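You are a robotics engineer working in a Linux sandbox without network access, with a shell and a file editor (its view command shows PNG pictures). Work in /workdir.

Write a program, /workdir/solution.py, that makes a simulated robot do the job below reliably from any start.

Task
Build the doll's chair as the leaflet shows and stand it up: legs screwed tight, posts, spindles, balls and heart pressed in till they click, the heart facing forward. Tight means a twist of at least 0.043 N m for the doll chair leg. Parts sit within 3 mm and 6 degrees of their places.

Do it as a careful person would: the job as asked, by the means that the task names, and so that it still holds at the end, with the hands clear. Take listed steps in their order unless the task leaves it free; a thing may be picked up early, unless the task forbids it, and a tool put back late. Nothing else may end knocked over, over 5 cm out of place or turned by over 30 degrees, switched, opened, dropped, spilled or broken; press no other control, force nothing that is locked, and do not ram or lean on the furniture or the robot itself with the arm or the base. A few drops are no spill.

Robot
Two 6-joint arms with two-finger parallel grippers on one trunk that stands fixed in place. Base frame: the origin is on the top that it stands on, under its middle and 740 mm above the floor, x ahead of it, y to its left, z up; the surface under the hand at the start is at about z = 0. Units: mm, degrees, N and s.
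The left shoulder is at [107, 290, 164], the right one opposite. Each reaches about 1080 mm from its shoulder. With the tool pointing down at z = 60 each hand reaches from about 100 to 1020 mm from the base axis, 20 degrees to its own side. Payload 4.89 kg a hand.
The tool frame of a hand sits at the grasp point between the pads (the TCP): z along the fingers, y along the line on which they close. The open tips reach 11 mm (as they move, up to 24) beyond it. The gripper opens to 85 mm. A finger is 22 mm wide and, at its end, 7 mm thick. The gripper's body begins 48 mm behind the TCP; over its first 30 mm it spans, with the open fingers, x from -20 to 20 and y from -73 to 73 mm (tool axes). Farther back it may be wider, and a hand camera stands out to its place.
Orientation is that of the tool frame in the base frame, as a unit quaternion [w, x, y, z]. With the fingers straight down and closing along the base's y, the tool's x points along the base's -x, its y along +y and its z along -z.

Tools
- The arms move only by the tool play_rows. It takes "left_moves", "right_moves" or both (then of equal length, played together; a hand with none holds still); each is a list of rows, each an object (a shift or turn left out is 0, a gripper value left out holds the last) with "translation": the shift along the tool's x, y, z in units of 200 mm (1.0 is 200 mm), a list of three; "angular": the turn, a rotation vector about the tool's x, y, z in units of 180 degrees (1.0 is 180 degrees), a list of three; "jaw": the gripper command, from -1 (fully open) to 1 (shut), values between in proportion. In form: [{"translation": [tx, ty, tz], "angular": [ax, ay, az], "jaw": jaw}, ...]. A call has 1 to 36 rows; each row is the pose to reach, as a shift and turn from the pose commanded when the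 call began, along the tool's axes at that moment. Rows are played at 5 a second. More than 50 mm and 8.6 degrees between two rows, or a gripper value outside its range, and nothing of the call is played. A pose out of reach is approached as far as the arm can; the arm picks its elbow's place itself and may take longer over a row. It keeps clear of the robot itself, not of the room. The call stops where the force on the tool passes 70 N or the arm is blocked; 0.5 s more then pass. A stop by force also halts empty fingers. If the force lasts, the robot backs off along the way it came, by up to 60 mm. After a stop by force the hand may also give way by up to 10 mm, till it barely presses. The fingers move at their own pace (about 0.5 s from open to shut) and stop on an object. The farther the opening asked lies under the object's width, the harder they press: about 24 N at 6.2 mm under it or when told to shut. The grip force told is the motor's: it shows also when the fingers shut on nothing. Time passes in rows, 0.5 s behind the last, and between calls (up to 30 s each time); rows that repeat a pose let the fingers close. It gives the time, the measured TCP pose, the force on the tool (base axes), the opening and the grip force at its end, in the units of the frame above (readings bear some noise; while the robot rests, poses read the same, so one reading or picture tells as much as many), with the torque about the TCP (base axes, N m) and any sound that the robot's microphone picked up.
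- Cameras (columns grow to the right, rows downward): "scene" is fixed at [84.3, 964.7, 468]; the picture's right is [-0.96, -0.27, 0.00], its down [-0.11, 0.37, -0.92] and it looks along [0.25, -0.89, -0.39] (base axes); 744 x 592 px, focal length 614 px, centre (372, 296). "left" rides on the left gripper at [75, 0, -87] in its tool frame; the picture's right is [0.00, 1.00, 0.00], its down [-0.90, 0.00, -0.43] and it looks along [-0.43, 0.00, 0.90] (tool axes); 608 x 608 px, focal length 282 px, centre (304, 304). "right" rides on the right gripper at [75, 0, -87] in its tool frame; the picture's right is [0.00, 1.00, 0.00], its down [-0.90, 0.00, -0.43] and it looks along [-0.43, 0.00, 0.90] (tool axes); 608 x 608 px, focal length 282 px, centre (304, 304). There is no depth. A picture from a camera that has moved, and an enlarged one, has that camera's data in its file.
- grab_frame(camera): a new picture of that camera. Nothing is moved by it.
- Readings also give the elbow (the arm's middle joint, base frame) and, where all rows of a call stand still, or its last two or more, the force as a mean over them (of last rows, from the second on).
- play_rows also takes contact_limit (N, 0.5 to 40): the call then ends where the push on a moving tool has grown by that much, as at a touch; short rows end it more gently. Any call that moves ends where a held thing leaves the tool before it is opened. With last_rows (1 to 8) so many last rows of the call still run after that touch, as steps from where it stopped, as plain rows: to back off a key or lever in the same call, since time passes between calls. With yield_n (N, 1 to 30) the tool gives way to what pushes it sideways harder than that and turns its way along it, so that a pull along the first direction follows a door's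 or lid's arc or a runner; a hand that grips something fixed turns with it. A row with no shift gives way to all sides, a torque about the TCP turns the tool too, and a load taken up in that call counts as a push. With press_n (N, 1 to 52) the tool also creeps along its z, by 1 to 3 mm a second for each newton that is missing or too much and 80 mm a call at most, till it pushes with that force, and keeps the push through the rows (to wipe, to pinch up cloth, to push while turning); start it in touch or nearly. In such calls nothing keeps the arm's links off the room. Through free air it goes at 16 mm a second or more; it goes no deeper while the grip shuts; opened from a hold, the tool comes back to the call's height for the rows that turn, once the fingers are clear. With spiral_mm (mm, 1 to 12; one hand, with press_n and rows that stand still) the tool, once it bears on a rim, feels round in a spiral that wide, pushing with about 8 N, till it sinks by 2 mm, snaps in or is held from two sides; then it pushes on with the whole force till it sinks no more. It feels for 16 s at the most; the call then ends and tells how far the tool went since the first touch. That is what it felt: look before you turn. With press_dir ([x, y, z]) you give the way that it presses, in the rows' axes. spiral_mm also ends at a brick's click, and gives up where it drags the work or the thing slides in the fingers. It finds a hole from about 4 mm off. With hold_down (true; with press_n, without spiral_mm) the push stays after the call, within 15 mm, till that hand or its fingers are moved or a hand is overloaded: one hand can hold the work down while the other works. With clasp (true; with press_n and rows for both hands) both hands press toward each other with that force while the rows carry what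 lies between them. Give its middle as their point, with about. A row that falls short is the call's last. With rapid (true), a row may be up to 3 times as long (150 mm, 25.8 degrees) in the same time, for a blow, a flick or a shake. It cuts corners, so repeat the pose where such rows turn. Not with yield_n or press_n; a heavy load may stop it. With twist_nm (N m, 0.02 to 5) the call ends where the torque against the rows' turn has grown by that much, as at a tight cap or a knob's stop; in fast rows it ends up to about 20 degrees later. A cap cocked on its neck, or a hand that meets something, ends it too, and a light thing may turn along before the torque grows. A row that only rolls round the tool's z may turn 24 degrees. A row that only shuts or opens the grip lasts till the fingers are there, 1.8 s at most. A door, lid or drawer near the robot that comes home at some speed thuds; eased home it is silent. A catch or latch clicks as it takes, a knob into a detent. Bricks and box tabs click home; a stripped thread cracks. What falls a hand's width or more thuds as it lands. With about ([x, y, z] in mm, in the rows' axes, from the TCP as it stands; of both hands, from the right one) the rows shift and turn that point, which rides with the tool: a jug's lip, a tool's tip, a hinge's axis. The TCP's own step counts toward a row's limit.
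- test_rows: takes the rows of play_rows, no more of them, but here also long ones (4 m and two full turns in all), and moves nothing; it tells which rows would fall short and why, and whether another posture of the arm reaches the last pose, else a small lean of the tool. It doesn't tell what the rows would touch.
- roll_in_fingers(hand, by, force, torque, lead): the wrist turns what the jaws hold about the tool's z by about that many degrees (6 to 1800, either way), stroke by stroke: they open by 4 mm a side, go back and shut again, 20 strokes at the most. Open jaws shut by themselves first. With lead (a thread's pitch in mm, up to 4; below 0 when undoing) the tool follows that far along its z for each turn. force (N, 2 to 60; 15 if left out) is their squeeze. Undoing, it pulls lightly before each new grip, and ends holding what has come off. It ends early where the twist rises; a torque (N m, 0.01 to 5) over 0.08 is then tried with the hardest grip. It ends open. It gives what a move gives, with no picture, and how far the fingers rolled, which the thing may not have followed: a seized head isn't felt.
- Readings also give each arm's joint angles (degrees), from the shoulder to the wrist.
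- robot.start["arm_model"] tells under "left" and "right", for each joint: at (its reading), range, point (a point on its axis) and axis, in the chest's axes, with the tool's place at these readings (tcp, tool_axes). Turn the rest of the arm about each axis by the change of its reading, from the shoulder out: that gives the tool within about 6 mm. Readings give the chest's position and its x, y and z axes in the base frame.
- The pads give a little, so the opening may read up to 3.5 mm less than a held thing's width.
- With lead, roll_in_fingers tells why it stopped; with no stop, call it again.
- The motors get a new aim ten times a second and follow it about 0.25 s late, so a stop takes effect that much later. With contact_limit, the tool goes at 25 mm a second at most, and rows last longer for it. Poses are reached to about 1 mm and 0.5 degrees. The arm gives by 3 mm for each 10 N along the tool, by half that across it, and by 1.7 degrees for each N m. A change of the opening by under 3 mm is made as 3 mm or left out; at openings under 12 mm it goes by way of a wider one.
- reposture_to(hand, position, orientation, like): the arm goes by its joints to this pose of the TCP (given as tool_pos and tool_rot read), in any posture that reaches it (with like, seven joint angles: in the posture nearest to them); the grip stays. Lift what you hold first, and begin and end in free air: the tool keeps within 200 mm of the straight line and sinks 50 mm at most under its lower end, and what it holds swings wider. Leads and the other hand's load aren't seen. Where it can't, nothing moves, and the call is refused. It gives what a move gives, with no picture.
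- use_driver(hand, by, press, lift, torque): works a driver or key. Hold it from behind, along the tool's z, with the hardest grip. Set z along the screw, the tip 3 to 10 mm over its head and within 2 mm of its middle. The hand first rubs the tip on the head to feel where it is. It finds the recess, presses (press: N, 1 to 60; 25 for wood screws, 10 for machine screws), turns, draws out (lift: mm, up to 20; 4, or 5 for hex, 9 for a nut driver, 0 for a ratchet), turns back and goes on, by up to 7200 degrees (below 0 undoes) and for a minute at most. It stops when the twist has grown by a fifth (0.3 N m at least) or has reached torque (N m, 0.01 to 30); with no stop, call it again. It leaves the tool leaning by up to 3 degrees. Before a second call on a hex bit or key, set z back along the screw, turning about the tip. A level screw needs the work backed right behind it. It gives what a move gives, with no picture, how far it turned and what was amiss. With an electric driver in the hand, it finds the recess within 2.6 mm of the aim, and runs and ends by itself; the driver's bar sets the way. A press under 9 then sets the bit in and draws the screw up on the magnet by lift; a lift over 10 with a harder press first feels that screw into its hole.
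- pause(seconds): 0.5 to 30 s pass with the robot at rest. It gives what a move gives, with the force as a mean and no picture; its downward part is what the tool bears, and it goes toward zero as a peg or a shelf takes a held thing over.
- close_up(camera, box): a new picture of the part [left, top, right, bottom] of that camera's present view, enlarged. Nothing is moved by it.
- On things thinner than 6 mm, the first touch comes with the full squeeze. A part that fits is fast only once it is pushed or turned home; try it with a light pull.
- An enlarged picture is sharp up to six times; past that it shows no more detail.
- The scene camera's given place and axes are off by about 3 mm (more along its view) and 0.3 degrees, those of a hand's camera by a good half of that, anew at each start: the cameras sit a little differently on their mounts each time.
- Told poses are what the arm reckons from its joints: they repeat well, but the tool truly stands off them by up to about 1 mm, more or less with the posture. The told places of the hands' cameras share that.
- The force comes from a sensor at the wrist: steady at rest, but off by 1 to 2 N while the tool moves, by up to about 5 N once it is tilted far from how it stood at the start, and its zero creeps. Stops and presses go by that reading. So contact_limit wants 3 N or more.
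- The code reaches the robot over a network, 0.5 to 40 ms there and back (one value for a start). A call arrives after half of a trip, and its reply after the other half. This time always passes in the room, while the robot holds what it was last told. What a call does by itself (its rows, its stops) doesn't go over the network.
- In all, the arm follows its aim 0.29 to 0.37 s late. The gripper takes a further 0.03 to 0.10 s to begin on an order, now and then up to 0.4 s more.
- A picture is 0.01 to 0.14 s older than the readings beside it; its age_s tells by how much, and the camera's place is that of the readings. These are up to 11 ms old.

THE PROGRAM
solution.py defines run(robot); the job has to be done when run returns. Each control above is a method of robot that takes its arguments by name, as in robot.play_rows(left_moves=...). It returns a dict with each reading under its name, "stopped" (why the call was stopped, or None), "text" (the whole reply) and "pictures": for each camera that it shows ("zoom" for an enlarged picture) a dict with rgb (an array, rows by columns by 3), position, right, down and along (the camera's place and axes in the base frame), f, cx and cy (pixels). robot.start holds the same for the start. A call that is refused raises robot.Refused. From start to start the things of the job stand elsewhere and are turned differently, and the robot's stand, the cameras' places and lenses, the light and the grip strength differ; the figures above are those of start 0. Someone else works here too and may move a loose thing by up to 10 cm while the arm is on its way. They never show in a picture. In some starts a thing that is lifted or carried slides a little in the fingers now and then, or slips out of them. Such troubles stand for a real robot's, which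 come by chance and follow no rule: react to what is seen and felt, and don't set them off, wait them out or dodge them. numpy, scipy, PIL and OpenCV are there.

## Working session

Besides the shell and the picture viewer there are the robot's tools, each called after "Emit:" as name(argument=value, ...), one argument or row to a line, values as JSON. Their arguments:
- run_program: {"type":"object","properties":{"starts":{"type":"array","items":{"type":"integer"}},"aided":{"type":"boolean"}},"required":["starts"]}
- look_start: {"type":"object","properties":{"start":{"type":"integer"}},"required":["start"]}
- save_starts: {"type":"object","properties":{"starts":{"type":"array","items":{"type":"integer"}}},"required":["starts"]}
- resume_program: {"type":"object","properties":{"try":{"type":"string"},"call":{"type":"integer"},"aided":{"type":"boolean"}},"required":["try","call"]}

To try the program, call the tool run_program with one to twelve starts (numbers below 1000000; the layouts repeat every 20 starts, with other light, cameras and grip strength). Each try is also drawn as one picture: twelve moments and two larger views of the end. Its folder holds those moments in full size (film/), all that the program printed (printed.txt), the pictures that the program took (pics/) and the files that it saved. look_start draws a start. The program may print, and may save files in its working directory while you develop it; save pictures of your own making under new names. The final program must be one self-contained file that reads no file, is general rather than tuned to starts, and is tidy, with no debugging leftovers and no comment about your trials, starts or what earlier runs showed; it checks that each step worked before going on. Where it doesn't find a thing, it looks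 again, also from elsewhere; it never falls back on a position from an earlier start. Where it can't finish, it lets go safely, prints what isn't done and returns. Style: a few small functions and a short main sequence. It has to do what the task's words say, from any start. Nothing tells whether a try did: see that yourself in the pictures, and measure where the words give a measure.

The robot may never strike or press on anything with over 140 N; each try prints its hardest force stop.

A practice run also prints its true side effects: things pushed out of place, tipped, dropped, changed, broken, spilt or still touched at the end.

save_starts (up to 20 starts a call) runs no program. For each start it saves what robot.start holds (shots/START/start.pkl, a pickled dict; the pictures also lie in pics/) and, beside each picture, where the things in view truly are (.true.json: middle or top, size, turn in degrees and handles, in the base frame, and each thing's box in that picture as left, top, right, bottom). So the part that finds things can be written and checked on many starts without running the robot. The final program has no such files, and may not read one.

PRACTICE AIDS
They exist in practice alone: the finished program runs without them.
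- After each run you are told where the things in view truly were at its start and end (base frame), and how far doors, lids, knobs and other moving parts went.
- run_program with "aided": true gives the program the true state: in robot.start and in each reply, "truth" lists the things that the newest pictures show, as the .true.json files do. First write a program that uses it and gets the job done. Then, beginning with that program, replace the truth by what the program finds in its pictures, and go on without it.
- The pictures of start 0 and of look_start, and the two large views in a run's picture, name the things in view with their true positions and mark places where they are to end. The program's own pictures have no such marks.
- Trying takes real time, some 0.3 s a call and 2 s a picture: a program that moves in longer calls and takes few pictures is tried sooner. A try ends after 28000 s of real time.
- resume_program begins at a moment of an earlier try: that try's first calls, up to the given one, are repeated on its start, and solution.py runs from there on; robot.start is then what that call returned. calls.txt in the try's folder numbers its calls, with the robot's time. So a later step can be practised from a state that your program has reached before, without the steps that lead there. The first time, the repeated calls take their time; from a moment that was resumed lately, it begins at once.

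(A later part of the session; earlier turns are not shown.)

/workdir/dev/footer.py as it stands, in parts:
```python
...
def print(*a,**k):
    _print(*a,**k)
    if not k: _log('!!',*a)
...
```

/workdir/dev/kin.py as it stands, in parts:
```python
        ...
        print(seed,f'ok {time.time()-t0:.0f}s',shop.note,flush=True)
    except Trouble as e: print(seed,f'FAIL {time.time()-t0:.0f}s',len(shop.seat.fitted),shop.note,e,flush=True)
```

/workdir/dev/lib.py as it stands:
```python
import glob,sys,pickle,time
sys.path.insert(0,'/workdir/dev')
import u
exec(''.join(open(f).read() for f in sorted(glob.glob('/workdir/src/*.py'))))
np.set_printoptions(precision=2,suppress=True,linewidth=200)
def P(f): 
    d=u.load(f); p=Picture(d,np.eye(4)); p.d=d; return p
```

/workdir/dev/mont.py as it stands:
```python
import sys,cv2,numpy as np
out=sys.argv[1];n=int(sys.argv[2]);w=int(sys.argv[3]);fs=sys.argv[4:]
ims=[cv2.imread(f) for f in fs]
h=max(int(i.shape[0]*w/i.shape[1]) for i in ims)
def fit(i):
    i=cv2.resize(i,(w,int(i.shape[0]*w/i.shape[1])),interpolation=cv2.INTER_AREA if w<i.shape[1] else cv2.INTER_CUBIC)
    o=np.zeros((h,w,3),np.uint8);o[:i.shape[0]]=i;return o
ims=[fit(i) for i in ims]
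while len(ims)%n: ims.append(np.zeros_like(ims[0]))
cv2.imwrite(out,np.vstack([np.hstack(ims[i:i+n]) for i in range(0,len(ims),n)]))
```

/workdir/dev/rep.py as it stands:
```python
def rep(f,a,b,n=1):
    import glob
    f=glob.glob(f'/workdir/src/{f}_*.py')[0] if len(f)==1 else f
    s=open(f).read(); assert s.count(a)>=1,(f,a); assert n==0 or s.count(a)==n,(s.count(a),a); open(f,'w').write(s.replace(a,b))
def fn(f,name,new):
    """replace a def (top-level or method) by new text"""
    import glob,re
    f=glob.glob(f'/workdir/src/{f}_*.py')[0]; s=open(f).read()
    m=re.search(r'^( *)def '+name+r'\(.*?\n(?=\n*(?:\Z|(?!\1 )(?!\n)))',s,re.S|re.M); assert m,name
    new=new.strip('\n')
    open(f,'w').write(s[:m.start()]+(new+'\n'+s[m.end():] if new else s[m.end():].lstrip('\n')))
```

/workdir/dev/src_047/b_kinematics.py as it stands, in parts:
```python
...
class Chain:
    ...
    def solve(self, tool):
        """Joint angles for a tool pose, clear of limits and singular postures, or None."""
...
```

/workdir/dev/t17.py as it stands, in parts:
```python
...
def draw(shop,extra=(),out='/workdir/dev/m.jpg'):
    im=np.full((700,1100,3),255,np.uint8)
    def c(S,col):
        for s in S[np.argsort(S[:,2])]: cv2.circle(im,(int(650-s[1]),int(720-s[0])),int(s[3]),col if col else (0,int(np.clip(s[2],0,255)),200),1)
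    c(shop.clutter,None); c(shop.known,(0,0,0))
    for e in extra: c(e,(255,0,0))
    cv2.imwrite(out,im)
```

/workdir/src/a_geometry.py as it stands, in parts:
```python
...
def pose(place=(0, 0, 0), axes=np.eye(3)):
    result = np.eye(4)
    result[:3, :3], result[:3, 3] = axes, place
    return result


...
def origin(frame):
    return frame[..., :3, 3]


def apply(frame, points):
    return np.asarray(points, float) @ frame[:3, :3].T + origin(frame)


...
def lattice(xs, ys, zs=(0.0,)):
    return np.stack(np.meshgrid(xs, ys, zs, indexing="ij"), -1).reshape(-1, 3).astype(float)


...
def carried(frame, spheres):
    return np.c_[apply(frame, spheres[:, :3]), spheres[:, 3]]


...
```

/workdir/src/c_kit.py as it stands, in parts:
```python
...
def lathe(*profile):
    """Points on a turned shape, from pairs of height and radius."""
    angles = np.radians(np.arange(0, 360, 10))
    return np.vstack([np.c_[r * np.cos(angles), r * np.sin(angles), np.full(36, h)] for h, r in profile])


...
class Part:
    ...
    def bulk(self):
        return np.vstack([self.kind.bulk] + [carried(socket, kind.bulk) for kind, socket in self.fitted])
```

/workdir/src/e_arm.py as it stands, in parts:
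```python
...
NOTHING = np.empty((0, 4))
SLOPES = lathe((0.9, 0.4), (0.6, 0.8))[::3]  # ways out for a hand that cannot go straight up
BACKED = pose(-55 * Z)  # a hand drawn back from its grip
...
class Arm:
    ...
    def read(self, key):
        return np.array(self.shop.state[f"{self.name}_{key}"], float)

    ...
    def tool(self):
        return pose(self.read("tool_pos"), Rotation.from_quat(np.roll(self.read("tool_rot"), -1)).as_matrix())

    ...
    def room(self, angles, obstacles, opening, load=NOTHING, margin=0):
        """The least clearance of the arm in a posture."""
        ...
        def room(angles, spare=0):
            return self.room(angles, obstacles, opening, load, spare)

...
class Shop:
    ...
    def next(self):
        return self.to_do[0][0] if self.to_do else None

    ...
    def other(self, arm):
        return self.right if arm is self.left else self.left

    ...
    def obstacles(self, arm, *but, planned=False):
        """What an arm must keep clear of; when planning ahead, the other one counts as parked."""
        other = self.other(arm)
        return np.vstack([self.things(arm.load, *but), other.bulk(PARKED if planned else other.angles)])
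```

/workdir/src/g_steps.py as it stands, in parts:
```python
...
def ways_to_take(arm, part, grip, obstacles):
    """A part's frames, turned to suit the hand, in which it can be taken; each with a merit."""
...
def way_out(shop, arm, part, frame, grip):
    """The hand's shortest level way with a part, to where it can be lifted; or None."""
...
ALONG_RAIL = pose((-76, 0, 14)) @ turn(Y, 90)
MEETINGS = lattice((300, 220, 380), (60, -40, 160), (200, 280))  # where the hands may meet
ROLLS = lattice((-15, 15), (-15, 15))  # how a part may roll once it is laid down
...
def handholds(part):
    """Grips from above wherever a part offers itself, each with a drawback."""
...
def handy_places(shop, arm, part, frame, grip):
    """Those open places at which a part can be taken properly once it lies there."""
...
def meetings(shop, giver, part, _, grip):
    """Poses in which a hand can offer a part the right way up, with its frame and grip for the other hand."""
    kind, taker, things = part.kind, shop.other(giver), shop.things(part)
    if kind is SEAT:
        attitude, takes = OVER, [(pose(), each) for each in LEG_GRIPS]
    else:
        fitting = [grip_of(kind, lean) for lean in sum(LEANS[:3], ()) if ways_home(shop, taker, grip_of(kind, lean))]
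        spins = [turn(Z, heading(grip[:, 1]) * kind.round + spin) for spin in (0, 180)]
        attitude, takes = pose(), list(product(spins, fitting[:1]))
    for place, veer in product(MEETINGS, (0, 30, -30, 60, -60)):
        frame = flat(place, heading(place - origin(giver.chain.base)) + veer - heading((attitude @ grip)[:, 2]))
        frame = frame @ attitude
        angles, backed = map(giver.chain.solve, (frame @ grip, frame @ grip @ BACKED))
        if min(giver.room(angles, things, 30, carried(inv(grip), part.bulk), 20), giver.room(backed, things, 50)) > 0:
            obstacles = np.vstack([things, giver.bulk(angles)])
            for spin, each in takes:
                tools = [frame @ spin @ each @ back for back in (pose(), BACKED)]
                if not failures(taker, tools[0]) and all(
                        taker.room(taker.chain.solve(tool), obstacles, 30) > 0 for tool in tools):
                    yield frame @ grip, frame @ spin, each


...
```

```bash
cd /workdir/dev; (timeout 570 python3 kin.py plain 33 400 20 > o1.txt 2>&1 & timeout 570 python3 kin.py drop 0 200 > o2.txt 2>&1; wait); grep -c ok o1.txt o2.txt; grep -v "ok [0-9]*s $" o1.txt; grep -v " ok [0-9]s\| ok [12][0-9]s" o2.txt
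```

```text
o1.txt:19
o2.txt:46
2 ok 33s spindle [ 235. -187.] rel[-238.   44.] 
3 FAIL 13s 10 spindle [113. -24.] rel[-66.  18.]  no hand can get at the next part
6 ok 31s ball [293. 239.] rel[138.  77.] d
7 FAIL 24s 10 spindle [287.   1.] rel[22. 43.]  no hand can get at the next part
9 FAIL 8s 10 spindle [ 135. -345.] rel[-404.  130.]  no hand can get at the next part
10 ok 30s leg [249.  84.] rel[121.  18.] 
14 FAIL 12s 10 spindle [ 406. -386.] rel[-333. -186.]  the right arm has no free way to [ -12. -258.  490.]
16 FAIL 6s 3 leg [230. 123.] rel[  63. -170.]  the left arm has no free way to [-12. 258. 490.]
17 FAIL 5s 13 ball [339.  56.] rel[45.  4.]  no hand can get at the next part
24 FAIL 35s 10 spindle [205.  38.] rel[-65.   9.]  no hand can get at the next part
25 FAIL 1s 14 heart [513.  17.] rel[-148.  -93.]  no hand can get at the next part
26 FAIL 8s 10 spindle [272.  36.] rel[-66.  63.]  the left arm has no free way to [306. 180. 298.]
29 FAIL 1s 11 top rail [511. -35.] rel[  16. -117.]  no hand can get at the next part
35 ok 31s top rail [296.  -9.] rel[-37.  69.] 
36 FAIL 3s 3 leg [300.  83.] rel[ 42. -92.]  the left arm has no free way to [-12. 258. 490.]
41 FAIL 1s 13 ball [163. -34.] rel[15. 22.]  no hand can get at the next part
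48 FAIL 5s 3 leg [311. 249.] rel[169. -65.]  the left arm has no free way to [-12. 258. 490.]
54 FAIL 1s 5 post [ 345. -268.] rel[-242.  -88.]  no hand can get at the next part
57 FAIL 42s 3 leg [129. 170.] rel[ 109. -227.] d the left arm has no free way to [-13. 258. 490.]
```

```bash
cd /workdir/dev; cat > t41.py <<'E'
import sys
src=open('kin.py').read().replace("    except Trouble as e: print(","""    except Trouble as e:
        if 'free way' in str(e):
            a=getattr(shop,str(e).split()[1]); o=shop.other(a); print(' q',a.angles,'other',o.angles,origin(a.tool),a.tool[:3,2]); obs=shop.obstacles(a)
            for way in (Z,-a.tool[:3,2],-Z): print('  ',[round(max(-99,a.room(a.chain.solve(pose(d*way)@a.tool),obs,a.opening,a.burden))) for d in range(0,200,20)])
        print(""")
exec(src)
E
for s in 14 16 36 48 26; do python3 t41.py drop $s $((s+1)); done
```

```text
 q [ 68.66  16.32 139.98 247.16 125.21  -0.49] other [ 38.27 -10.36  91.86  81.5   90.   161.72] [237.43  18.66 315.88] [0.83 0.55 0.01]
   [2, 3, -4, -9, -20, -32, -34, -36, -36, -23]
   [2, -3, -8, -14, -20, -27, -34, -42, -51, -62]
   [2, 1, 1, 0, -1, -1, -99, -99, -99, -99]
14 FAIL 7s 10 spindle [ 406. -386.] rel[-333. -186.]  the right arm has no free way to [ -12. -258.  490.]
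 q [ 67.46  17.5  142.08 251.78 125.    -1.26] other [ 40.39  -8.34  93.72  85.38  90.   -17.17] [240.32  -2.07 309.38] [ 0.84 -0.54  0.03]
   [1, -5, -11, -17, -30, -33, -34, -34, -23, -18]
   [1, -4, -10, -16, -23, -31, -39, -47, -58, -71]
   [1, 0, -1, -1, -99, -99, -99, -99, -99, -99]
16 FAIL 6s 3 leg [230. 123.] rel[  63. -170.]  the left arm has no free way to [-12. 258. 490.]
 q [ 67.46  17.5  142.08 251.78 125.    -1.26] other [ 40.39  -8.34  93.72  85.38  90.   -17.17] [240.32  -2.07 309.38] [ 0.84 -0.54  0.03]
   [1, -5, -11, -17, -30, -33, -34, -34, -23, -18]
   [1, -4, -10, -16, -23, -31, -39, -47, -58, -71]
   [1, 0, -1, -1, -99, -99, -99, -99, -99, -99]
36 FAIL 6s 3 leg [300.  83.] rel[ 42. -92.]  the left arm has no free way to [-12. 258. 490.]
 q [ 67.47  17.53 142.07 251.8  125.    -1.26] other [ 40.39  -8.36  93.75  85.39  90.   -17.16] [240.33  -2.05 309.38] [ 0.84 -0.54  0.03]
   [1, -5, -11, -17, -30, -33, -34, -34, -23, -18]
   [1, -4, -10, -16, -23, -31, -39, -47, -58, -71]
   [1, 0, -1, -1, -99, -99, -99, -99, -99, -99]
48 FAIL 5s 3 leg [311. 249.] rel[169. -65.]  the left arm has no free way to [-12. 258. 490.]
 q [ 62.51  28.97  98.89  92.35 109.77 -25.36] other [ 65.   -42.    92.    50.    90.    71.12] [228.09 -16.01  51.74] [ 0.05  0.64 -0.77]
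   [6, 9, 9, 8, 8, 8, 7, 7, 6, 6]
   [6, 10, 11, 11, 11, 12, 12, 12, 12, 11]
   [6, -11, -15, -35, -55, -75, -95, -99, -99, -99]
26 FAIL 14s 10 spindle [272.  36.] rel[-66.  63.]  the left arm has no free way to [306. 180. 298.]
```

```bash
cd /workdir/dev; cat > e.py <<'E'
from rep import *
rep('g','MEETINGS = lattice((300, 220, 380), (60, -40, 160), (200, 280))  # where the hands may meet','MEETINGS = lattice((320, 240, 400), (80, 160, 0), (200, 290))  # where the right hand may offer a part to the left')
rep('g','product(MEETINGS, (0, 30','product(apply(giver.chain.mirror, MEETINGS), (0, 30')
rep('g','part.bulk), 20), giver.room(backed, things, 50)) > 0:','part.bulk)), giver.room(backed, things, 50)) > 20:')
E
python3 e.py; (for s in 14 16 36 ; do python3 t41.py drop $s $((s+1)); done > o1.txt & for s in 48 26 57; do python3 t41.py drop $s $((s+1)); done > o2.txt; wait); cat o1.txt o2.txt
cat > t42.py <<'E'
import sys
src=open('kin.py').read().replace("    except Trouble as e: print(","""    except Trouble as e:
        o=[(m-d,a,part,f,g) for a in shop.arms for g,d in handholds(part) for m,f in ways_to_take(a,part,g,shop.obstacles(a,part,planned=True))]
        o.sort(key=lambda x:-x[0]); print(len(o),[(bool(way_out(shop,*c[1:])),next(handy_places(shop,*c[1:]),None) is not None) for c in o[:3]])
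        draw(shop,[carried(part.frame,part.bulk)],f'/tmp/d{seed}.png')
        print(""")
exec(src)
E
for s in 9 25 29 54; do python3 t42.py drop $s $((s+1)); done; python3 mont.py m.jpg 2 600 /tmp/d9.png /tmp/d25.png /tmp/d29.png /tmp/d54.png
```

```text
14 ok 4s spindle [ 406. -386.] rel[-333. -186.] 
16 ok 6s leg [230. 123.] rel[  63. -170.] 
36 ok 6s leg [300.  83.] rel[ 42. -92.] 
48 ok 5s leg [311. 249.] rel[169. -65.] 
26 ok 4s spindle [272.  36.] rel[-66.  63.] 
57 ok 42s leg [129. 170.] rel[ 109. -227.] d
1 [(False, True)]
9 FAIL 4s 10 spindle [ 135. -345.] rel[-404.  130.]  no hand can get at the next part
0 []
25 FAIL 1s 14 heart [513.  17.] rel[-148.  -93.]  no hand can get at the next part
0 []
29 FAIL 2s 11 top rail [511. -35.] rel[  16. -117.]  no hand can get at the next part
0 []
54 FAIL 2s 5 post [ 345. -268.] rel[-242.  -88.]  no hand can get at the next part
```

View /workdir/dev/m.jpg

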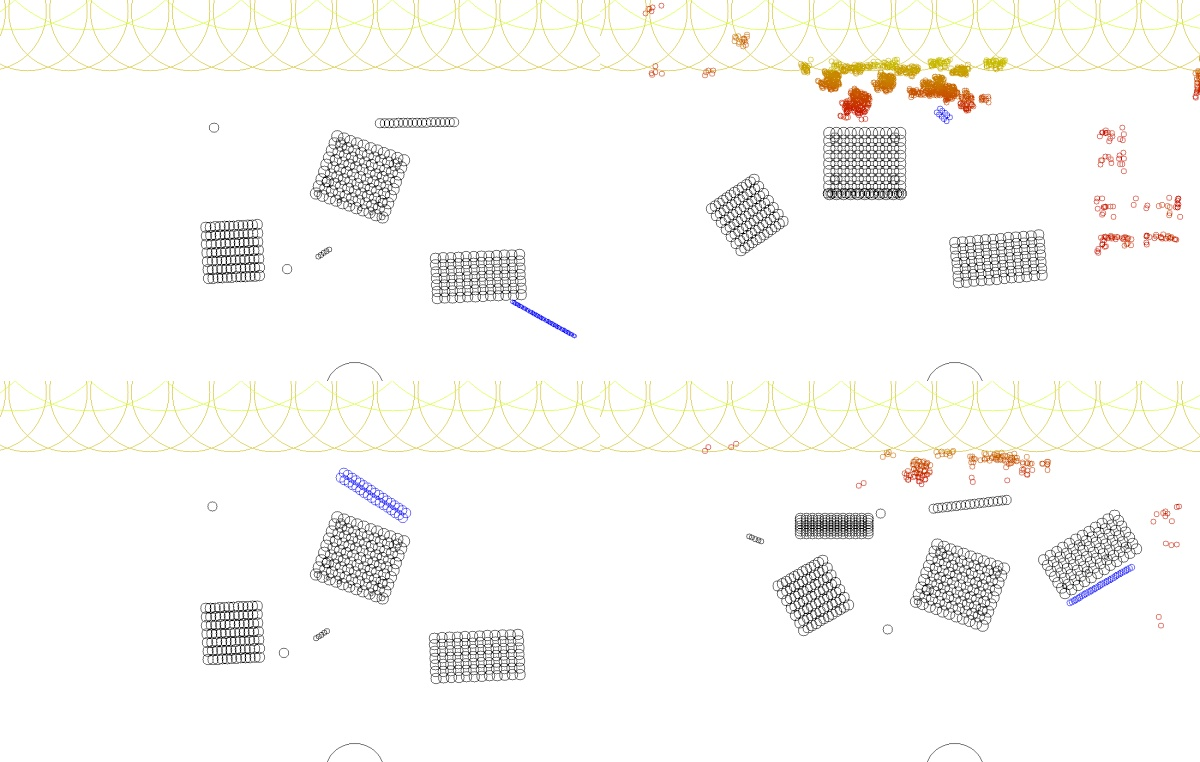

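```bash
cd /workdir/dev; (timeout 400 python3 kin.py chair 0 200 > o1.txt 2>&1 & timeout 400 python3 kin.py drop 60 300 > o2.txt 2>&1; wait); grep -c ok o1.txt o2.txt; grep -v " ok " o1.txt o2.txt
```

```text
o1.txt:163
o2.txt:47
o1.txt:3 FAIL 1s 4 1 no hand can get at the next part
o1.txt:23 FAIL 1s 4 1 no hand can get at the next part
o1.txt:43 FAIL 1s 4 2 no hand can get at the next part
o1.txt:83 FAIL 4s 4 3 the right arm has no free way to [285. 104.  62.]
o1.txt:123 FAIL 0s 4 2 no hand can get at the next part
o1.txt:143 FAIL 1s 4 2 no hand can get at the next part
o2.txt:70 FAIL 16s 10 spindle [284. -20.] rel[11. 15.] d the right arm has no free way to [ -12. -258.  490.]
o2.txt:74 FAIL 1s 5 post [311.  10.] rel[ 7. 38.]  no hand can get at the next part
o2.txt:81 FAIL 1s 13 ball [212. -27.] rel[ 52. -11.]  no hand can get at the next part
o2.txt:87 FAIL 2s 5 post [ 340. -208.] rel[-156.  -78.]  no hand can get at the next part
o2.txt:94 FAIL 1s 13 ball [494. 151.] rel[202. -85.]  no hand can get at the next part
o2.txt:98 FAIL 8s 11 top rail [335.  48.] rel[-17.  35.]  no hand can get at the next part
o2.txt:104 FAIL 2s 5 post [182. 103.] rel[-20.  61.]  no hand can get at the next part
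```

```bash
cd /workdir/dev; python3 t41.py drop 70 71 & python3 t41.py chair 83 84; wait
```

```text
 q [  26.55  -18.5   100.     81.5    90.   -149.54] other [ 65. -42.  92.  50.  90. 130.] [ 315.73 -142.5   383.  ] [ 0. -0. -1.]
   [45, 266, 105, 103, 101, 99, 96, 94, 92, 89]
   [45, 266, 105, 103, 101, 99, 96, 94, 92, 89]
   [45, 33, 27, 26, 34, 37, 22, 14, 14, 14]
83 FAIL 4s 4 3 the right arm has no free way to [285. 104.  62.]
 q [ 22.27  20.27 124.21 236.96  16.43   2.37] other [  23.66  -19.27   96.81   77.53   90.   -150.48] [327.65  85.4  346.68] [-0.1   0.99  0.01]
   [9, -4, -9, -20, -32, -34, -37, -36, -23, -16]
   [9, -99, -99, -99, -99, -99, -99, -99, -99, -99]
   [9, 25, 33, 17, 3, -8, -11, -29, -36, -22]
70 FAIL 8s 10 spindle [284. -20.] rel[11. 15.] d the right arm has no free way to [ -12. -258.  490.]
```

```bash
cd /workdir/dev; cat > e.py <<'E'
from rep import *
rep('e','lathe((0.9, 0.4), (0.6, 0.8))[::3]','lathe((0.9, 0.4), (0.6, 0.8), (0, 1))[::3]')
rep('g','''        angles, backed = map(giver.chain.solve, (frame @ grip, frame @ grip @ BACKED))
        if min(giver.room(angles, things, 30, carried(inv(grip), part.bulk)), giver.room(backed, things, 50)) > 20:
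            obstacles = np.vstack([things, giver.bulk(angles)])
''','''        postures = [giver.chain.solve(frame @ grip @ back) for back in (pose(), BACKED, BACKED @ BACKED)]
        if all(giver.room(angles, things, 50, carried(inv(grip), part.bulk)) > 20 for angles in postures):
            obstacles = np.vstack([things, giver.bulk(postures[0])])
''')
E
python3 e.py; python3 t41.py drop 70 71; cat > t43.py <<'E'
src=open('kin.py').read().replace("    except Trouble as e: print(","""    except Trouble as e:
        a=shop.right; T=a.source@inv(a.hold); obs=shop.obstacles(a); print(a.chain.solve(T))
        print([round(max(-99,a.room(a.chain.solve(pose(d*Z)@T),obs,a.opening,a.burden))) for d in range(0,400,20)])
        print(""")
exec(src)
E
python3 t43.py chair 83 84
```

```text
70 ok 10s spindle [284. -20.] rel[11. 15.] d
None
[-99, -99, -99, -99, -99, -99, -99, -99, -99, -99, -99, -99, -99, -99, -99, -36, -34, -33, -33, -32]
83 FAIL 4s 4 3 the right arm has no free way to [285. 104.  62.]
```

```bash
cd /workdir && ls dev src && wc -l src/*.py && cat dev/mk && cat dev/inject.py
```

```text
dev:
__pycache__
addearlier.py
aid1.py
core1.py
e.py
fallback_041.py
footer.py
inject.py
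inject_off.py
k1.py
kin.py
layouts.png
layouts.py
lg
lib.py
lib0.py
m.jpg
m2.jpg
mk
mont.py
mv
o1.txt
o2.txt
rep.py
sh
src_026
src_047
src_held
sv.py
t1.py
t10.py
t11.py
t12.py
t13.py
t14.py
t15.py
t16.py
t17.py
t18.py
t19.py
t2.py
t20.py
t21.py
t22.py
t23.py
t24.py
t25.py
t26.py
t27.py
t28.py
t29.py
t3.py
t30.py
t31.py
t32.py
t33.py
t34.py
t35.py
t36.py
t37.py
t38.py
t39.py
t4.py
t40.py
t41.py
t42.py
t43.py
t5.py
t6.py
t7.py
t8.py
t9.py
tr.py
u.py

src:
a_geometry.py
b_kinematics.py
c_kit.py
d_vision.py
e_arm.py
f_find.py
g_steps.py
h_main.py
  100 src/a_geometry.py
   67 src/b_kinematics.py
  158 src/c_kit.py
  241 src/d_vision.py
  295 src/e_arm.py
  293 src/f_find.py
  547 src/g_steps.py
   60 src/h_main.py
 1761 total
#!/bin/bash
# mk [final | resume-state-file]
cd /workdir; cat src/*.py > solution.py
if [ "$1" != final ]; then cat dev/footer.py >> solution.py; [ -n "$1" ] && sed -i "s#^RESUME=None#RESUME='/workdir/$1'#" solution.py; fi
python3 -m py_compile solution.py && wc -l solution.py
TRIES=3
```

```bash
cd /workdir && cat src/a*.py src/b*.py src/c*.py
```

```text
"""Builds the doll's chair: legs, turning it over, posts, spindles, top rail, balls and heart.

Lengths are in mm and angles in degrees. A pose is a 4 x 4 matrix in the base frame.
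"""
from contextlib import suppress
from copy import copy
from dataclasses import dataclass, field
from functools import cache
from itertools import accumulate, product, takewhile

import cv2
import numpy as np
from numpy.linalg import inv, norm
from scipy.ndimage import maximum_filter
from scipy.optimize import least_squares
from scipy.spatial.distance import cdist
from scipy.spatial.transform import Rotation


class Trouble(Exception):
    """A step did not work."""


# ---------------------------------------------------------------- geometry

X, Y, Z = np.eye(3)
DOWN, OVER = np.diag([-1.0, 1, -1, 1]), np.diag([1.0, -1, -1, 1])


def pose(place=(0, 0, 0), axes=np.eye(3)):
    result = np.eye(4)
    result[:3, :3], result[:3, 3] = axes, place
    return result


def turn(axis, degrees=1.0):
    return pose(axes=cv2.Rodrigues(np.radians(degrees) * np.asarray(axis, float))[0])


def flat(place, yaw=0.0):
    return pose(place) @ turn(Z, yaw)


def origin(frame):
    return frame[..., :3, 3]


def apply(frame, points):
    return np.asarray(points, float) @ frame[:3, :3].T + origin(frame)


def rotvec(frame):
    return Rotation.from_matrix(frame[:3, :3]).as_rotvec(degrees=True)


def heading(vector):
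    return np.degrees(np.arctan2(vector[1], vector[0]))


def wrap(angle, period=360):
    return (angle + period / 2) % period - period / 2


def unit(vectors):
    return vectors / np.maximum(norm(vectors, axis=-1, keepdims=True), 1e-9)


def at(point, height):
    return np.array([point[0], point[1], height], float)


def lattice(xs, ys, zs=(0.0,)):
    return np.stack(np.meshgrid(xs, ys, zs, indexing="ij"), -1).reshape(-1, 3).astype(float)


def span(reach, step):
    return step * np.arange(-int(reach / step), int(reach / step) + 1)


def capsule(start, end, radius):
    """Rows of x, y, z, radius: spheres that fill a capsule."""
    count = int(np.ceil(norm(np.subtract(end, start)) / (0.7 * radius))) + 1
    return np.linspace([*start, radius], [*end, radius], count)


def carried(frame, spheres):
    return np.c_[apply(frame, spheres[:, :3]), spheres[:, 3]]


def lowest(spheres):
    return np.min(spheres[:, 2] - spheres[:, 3])


def gap(some, others):
    """The least distance between two sets of spheres; infinite if they are far apart."""
    low, high = (some[:, :3] - some[:, 3:]).min(0) - 40, (some[:, :3] + some[:, 3:]).max(0) + 40
    others = others[np.all((others[:, :3] + others[:, 3:] > low) & (others[:, :3] - others[:, 3:] < high), axis=1)]
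    return (cdist(some[:, :3], others[:, :3]) - some[:, 3:] - others[:, 3]).min(initial=np.inf)


# ---------------------------------------------------------------- the arm's shape

UPPER_ARM, FOREARM, SIDEWAYS, WRIST, HAND = 425, 392, 134, 100, 242
FINGERTIP = 23
JOINTS = [  # offset from the joint before, axis, and the capsules of the link that it turns
    ((0, 0, 0), Z, [((0, 0, -95), (0, 0, 20), 64)]),
    ((0, 138, 0), Y, [((0, -80, 0), (0, 5, 0), 84)] + [((0, y, 0), (0, y, UPPER_ARM), 61) for y in (-20, 20)]),
    ((0, -131, UPPER_ARM), Y, [((0, y, 0), (0, y, FOREARM - 10), 60) for y in (-20, 20)]),
    ((0, 0, FOREARM), -Y, [((0, 60, 0), (0, 120, 0), 50)]),
    ((0, 127, 0), -X, [((-15, 0, 0), (105, 0, 0), 50)]),
    ((WRIST, 0, 0), Y, [((0, -20, 0), (0, 145, 0), 42)]),
]
LINKS = [np.vstack([capsule(*shape) for shape in shapes]) for _, _, shapes in JOINTS]
TOOL = pose((0, HAND, 0), np.c_[-X, Z, Y])


@cache
def hand_spheres(opening):
    """The camera and the fingers, in the tool frame."""
    shapes = [capsule((30, 0, -108), (60, 0, -108), 18), [(82, 0, -99, 33)]]
    for side in (-1, 1):
        pad = side * (opening / 2 + 4)
        shapes.append(capsule((0, side * 50, -66), (0, pad + side * 14, -32), 21))
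        shapes += [capsule((x, pad, -14), (x, pad, FINGERTIP - 5), 5) for x in (-7, 0, 7)]
    return np.vstack(shapes)


class Chain:
    """Kinematics of one arm; the left one is the mirror image of the right one."""

    TURNING = [0, 1, 3, 4, 5, 6]

    def __init__(self, model, chest):
        self.mirror = np.diag([1, np.sign(model["axis"][0][2]), 1, 1])
        self.base = pose(np.add(model["point"][0], chest)) @ self.mirror
        self.low, self.high = np.array(model["range"])[self.TURNING].T

    def frames(self, angles):
        frames = [self.base]
        for (offset, axis, _), angle in zip(JOINTS, angles):
            frames.append(frames[-1] @ pose(offset) @ turn(axis, angle))
        return frames[1:] + [frames[-1] @ TOOL @ self.mirror]

    def tool(self, angles):
        return self.frames(angles)[-1]

    def solve(self, tool):
        """Joint angles for a tool pose, clear of limits and singular postures, or None."""
        local = inv(self.base) @ tool @ self.mirror
        wrist = apply(local, -HAND * Z)
        if norm(wrist[:2]) < SIDEWAYS + 15:
            return None
        ahead = np.sqrt(wrist[:2] @ wrist[:2] - SIDEWAYS**2)
        pan = wrap(heading(wrist) - heading((ahead, SIDEWAYS)))
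        rest = Rotation.from_matrix((turn(Z, -pan) @ local @ DOWN)[:3, :3])
        pitch, lean, roll = rest.as_euler("YXZ", degrees=True)
        reach = np.array([ahead, 0, wrist[2]]) - apply(turn(Y, pitch), WRIST * X)
        cosine = (reach @ reach - UPPER_ARM**2 - FOREARM**2) / (2 * UPPER_ARM * FOREARM)
        if abs(cosine) > 0.975 or abs(lean) > 76:
            return None
        elbow = np.degrees(np.arccos(cosine))
        inner = heading((UPPER_ARM + FOREARM * cosine, FOREARM * np.sqrt(1 - cosine**2)))
        lift = heading(reach[[2, 0]]) - inner
        angles = np.array([pan, lift, elbow, lift + elbow - pitch, 90 - lean, -roll])
        return angles if np.all((angles > self.low + 5) & (angles < self.high - 5)) else None


# ---------------------------------------------------------------- the kit

TINTS = {  # log(red / green), log(blue / green), and by how much another tint may be nearer
    "white": (0.19, -0.06, 0.2), "pink": (0.62, 0.22, 0.1), "wood": (0.4, -0.38, 0.1),
    "red": (1.6, 0.3, 0.1), "blue": (-0.4, 0.4, 0.1),
}


def lathe(*profile):
    """Points on a turned shape, from pairs of height and radius."""
    angles = np.radians(np.arange(0, 360, 10))
    return np.vstack([np.c_[r * np.cos(angles), r * np.sin(angles), np.full(36, h)] for h, r in profile])


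def spheres(points, radius):
    return np.c_[points, np.full(len(points), radius)]


def toppled(height, tilt, axis=Y):
    return pose(height * Z) @ turn(axis, tilt)


@dataclass(eq=False)
class Kind:
    """A sort of thing. Its frame has z upward as it stands, and starts at its lowest point."""

    name: str
    tint: str
    outline: np.ndarray  # points whose hull shows as its outline
    probes: np.ndarray  # points that show its tint
    bulk: np.ndarray  # spheres that fill it
    slots: tuple = ()  # kinds that stand in it, with their places
    round: bool = False
    fallen: tuple = (pose(),)  # the ways it may lie once it has fallen, the likeliest first
    profile: tuple = ()  # heights and radii that tell its ends apart then
    head: tuple = ()  # outlines by which to take it,
    foot: tuple = ()  # and to tell how it lies in the hand
    grip: float = 0  # height at which the pads take it,
    depth: float = 0  # and how far beyond the TCP
    girth: tuple = (0, 0, 0)  # its size there
    bore: float = 0  # radius of its hole
    peg: float = 0  # how far it sinks to be home,
    entry: float = 3  # and how far freely once it has found its hole
    aside: tuple = ()  # how far beside its hole to hold it so that the hole is in sight,
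    spot: tuple = ()  # and to set it on firm ground, if there is none there

    @property
    def long(self):
        return self.grip > 50

    @property
    def small(self):
        return self.length < 50

    @property
    def length(self):
        return np.ptp(self.bulk, axis=0).max() + 2 * self.bulk[0, 3]

    @property
    def middle(self):
        return (self.outline.min(0) + self.outline.max(0)) / 2

    @property
    def flip(self):
        return pose(self.middle) @ OVER @ pose(-self.middle)

    def sides(self, frame):
        """The straight pieces of its profile, as they show from above on both sides of its axis."""
        pieces, across = zip(self.profile, self.profile[1:]), unit(np.cross(frame[2, :3], Z))
        return [piece @ np.array([Z, side]) for piece, side in product(pieces, (across, -across))]


def rod(name, tint, radius, length, aside):
    stud, collar = radius / 2 + 1, ((10, radius + 1.5), (14, radius + 1.5))
    neck, tip = (130, radius - 0.3), ((130, 0.59 * radius), (length - 4, 0.59 * radius), (length, 0.59 * radius - 1.5))
    return Kind(
        name, tint, lathe((12, radius), neck), lattice([0], [0], (50, 90, 125)),
        capsule(radius * Z, (length - radius) * Z, radius), round=True, fallen=(toppled(radius + 1.5, 90.7),),
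        profile=((2, stud), (10, stud), *collar, (18, radius), (123, neck[1]), neck, *tip),
        head=(lathe(*collar), lathe(neck), lathe(*tip)), foot=(lathe(*collar),),
        grip=118, girth=(2 * radius,) * 3, bore=stud + 0.4, peg=10, aside=(0, aside))


def holder(name, length, width, slots=()):
    x, y = length / 2, width / 2
    return Kind(
        name, "wood", lattice((-x, x), (-y, y), (0, 20)), lattice((9 - x, 9, x - 9), (8 - y, y - 8), [20]),
        spheres(lattice(np.linspace(8 - x, x - 8, 12), np.linspace(8 - y, y - 8, 7), [11]), 10), slots)


LOBES = [apply(pose((x, 0, 30)) @ turn(X, 90), lathe((-4, 8), (4, 8))) for x in (-8, 8)]
BEAD = lathe((8, 5.8), (13, 8.5), (17, 9), (21, 8.2), (25, 4.8), (26, 1))
RAIL_HOLES = lattice((-63, 63, 0), [0], [28])

LEG = Kind(
    "leg", "wood", lathe((10, 9), (25, 9.5), (48, 9.5), (110, 7)), lattice([0], [0], (50, 80, 105)),
    capsule(9 * Z, 103 * Z, 9), round=True, fallen=(toppled(10.5, 91.8),),
    profile=((1, 3), (10, 3), (10, 9.5), (34.5, 9.5), (40.5, 7), (46.5, 9.5), (110, 7), (110, 0)),
    head=(lathe((110, 7)), lathe((75, 8.4), (110, 7))), foot=(lathe((10, 9.5), (25, 9.5)),),
    grip=94, girth=(16.5,) * 3, bore=5.5, peg=10, aside=(14, 0))
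POST = rod("post", "pink", 6, 142, aside=18)
SPINDLE = rod("spindle", "white", 4, 138, aside=37)
RAIL = Kind(
    "top rail", "pink", lattice((-76, 76), (-8, 8), (0, 28)), lattice((-48, -20, 20, 48), [0], [20]),
    spheres(lattice(span(68, 8.5), [0], (9, 20)), 9), fallen=(toppled(8, 90, X), pose()),
    head=(lattice((-76, 76), (-8, 8), [28]), lathe((28, 4.2)) - 63 * X), foot=(lathe((28, 4.2)) - 63 * X,),
    grip=14, depth=13, girth=(152, 16, 28), peg=12, entry=8, aside=(58, 32), spot=(10, 0))
BALL = Kind(
    "ball", "white", BEAD, lattice((-9, 0, 9), (-9, 0, 9), [17]), spheres([17 * Z], 9), round=True,
    fallen=(toppled(5.5, 79), toppled(3.2, 67)), profile=((0, 2.5), (1.5, 3.5), (8, 3.5)),
    head=(BEAD,), foot=(BEAD,), grip=17, depth=17, girth=(18,) * 3, bore=4.2, peg=8, aside=(12, 0))
HEART = Kind(
    "heart", "red", np.vstack(LOBES + [lathe((8, 6))]), lattice((-8, 0, 8), [0], [26]),
    spheres(lattice(span(12, 6), [0], (24, 33)), 5), fallen=(toppled(6, 93, X), toppled(2, 64)),
    profile=((0, 1.8), (1.5, 2.8), (8, 2.8)),
    head=(np.vstack(LOBES),), foot=(LOBES[0], lattice([-14.9], (-3.5, 3.5), [25.9])),
    grip=28, depth=12, girth=(32, 8, 38), bore=3.4, peg=8, aside=(20, 0))
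HOLDERS = [
    holder("leg holder", 110, 110, [(LEG, place) for place in lattice((-30, 30), (-30, 30), [10])]),
    holder("spindle holder", 170, 90, [(POST, (-45, 25, 10)), (POST, (45, 25, 10)), (SPINDLE, (0, 25, 10))]
           + [(SPINDLE, (x, -25, 10)) for x in (-67.5, -22.5, 22.5, 67.5)]),
    holder("knob holder", 140, 44),
]

# The seat's frame is in its middle: x along the row of holes, y to the back, z up once it stands.
SEAT_OUTLINE = lattice((-76, 76), (-68, 68), (-9, 9))
LEG_SOCKETS = [pose(place) @ OVER for place in lattice((-55, 55), (30, -48), [1])]
SEAT = Kind(
    "seat", "pink", SEAT_OUTLINE, lattice((-32, 32), (-45, 35)),
    spheres(lattice(span(66, 13), span(58, 14)), 11), girth=(16.5, 16.5, 18),
    fallen=(toppled(76.5, 82), toppled(76.5, -82), toppled(68.6, 82.6, X), toppled(67.7, -73, X)),
    head=(SEAT_OUTLINE,) * 3 + tuple(apply(socket, shape) for socket in LEG_SOCKETS for shape in LEG.head))
UPTURNED, STANDING = pose(9 * Z) @ OVER, pose(109 * Z)
RAIL_PLACE = np.array([0, 55, 129])
PLAN = (  # each part with its frame on the finished chair, in the leaflet's order
    [(LEG, socket) for socket in LEG_SOCKETS]
    + [(POST, pose((x, 55, -1))) for x in (63, -63)]
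    + [(SPINDLE, pose((x, 55, -1))) for x in span(42, 21)]
    + [(RAIL, pose(RAIL_PLACE))]
    + [(kind, pose(RAIL_PLACE + hole - 8 * Z)) for kind, hole in zip((BALL, BALL, HEART), RAIL_HOLES)]
)


@dataclass(eq=False)
class Part:
    kind: Kind
    frame: np.ndarray
    fitted: list = field(default_factory=list)  # items of the plan that it bears

    @property
    def upright(self):
        return self.frame[2, 2] > 0.7

    @property
    def bulk(self):
        return np.vstack([self.kind.bulk] + [carried(socket, kind.bulk) for kind, socket in self.fitted])
```

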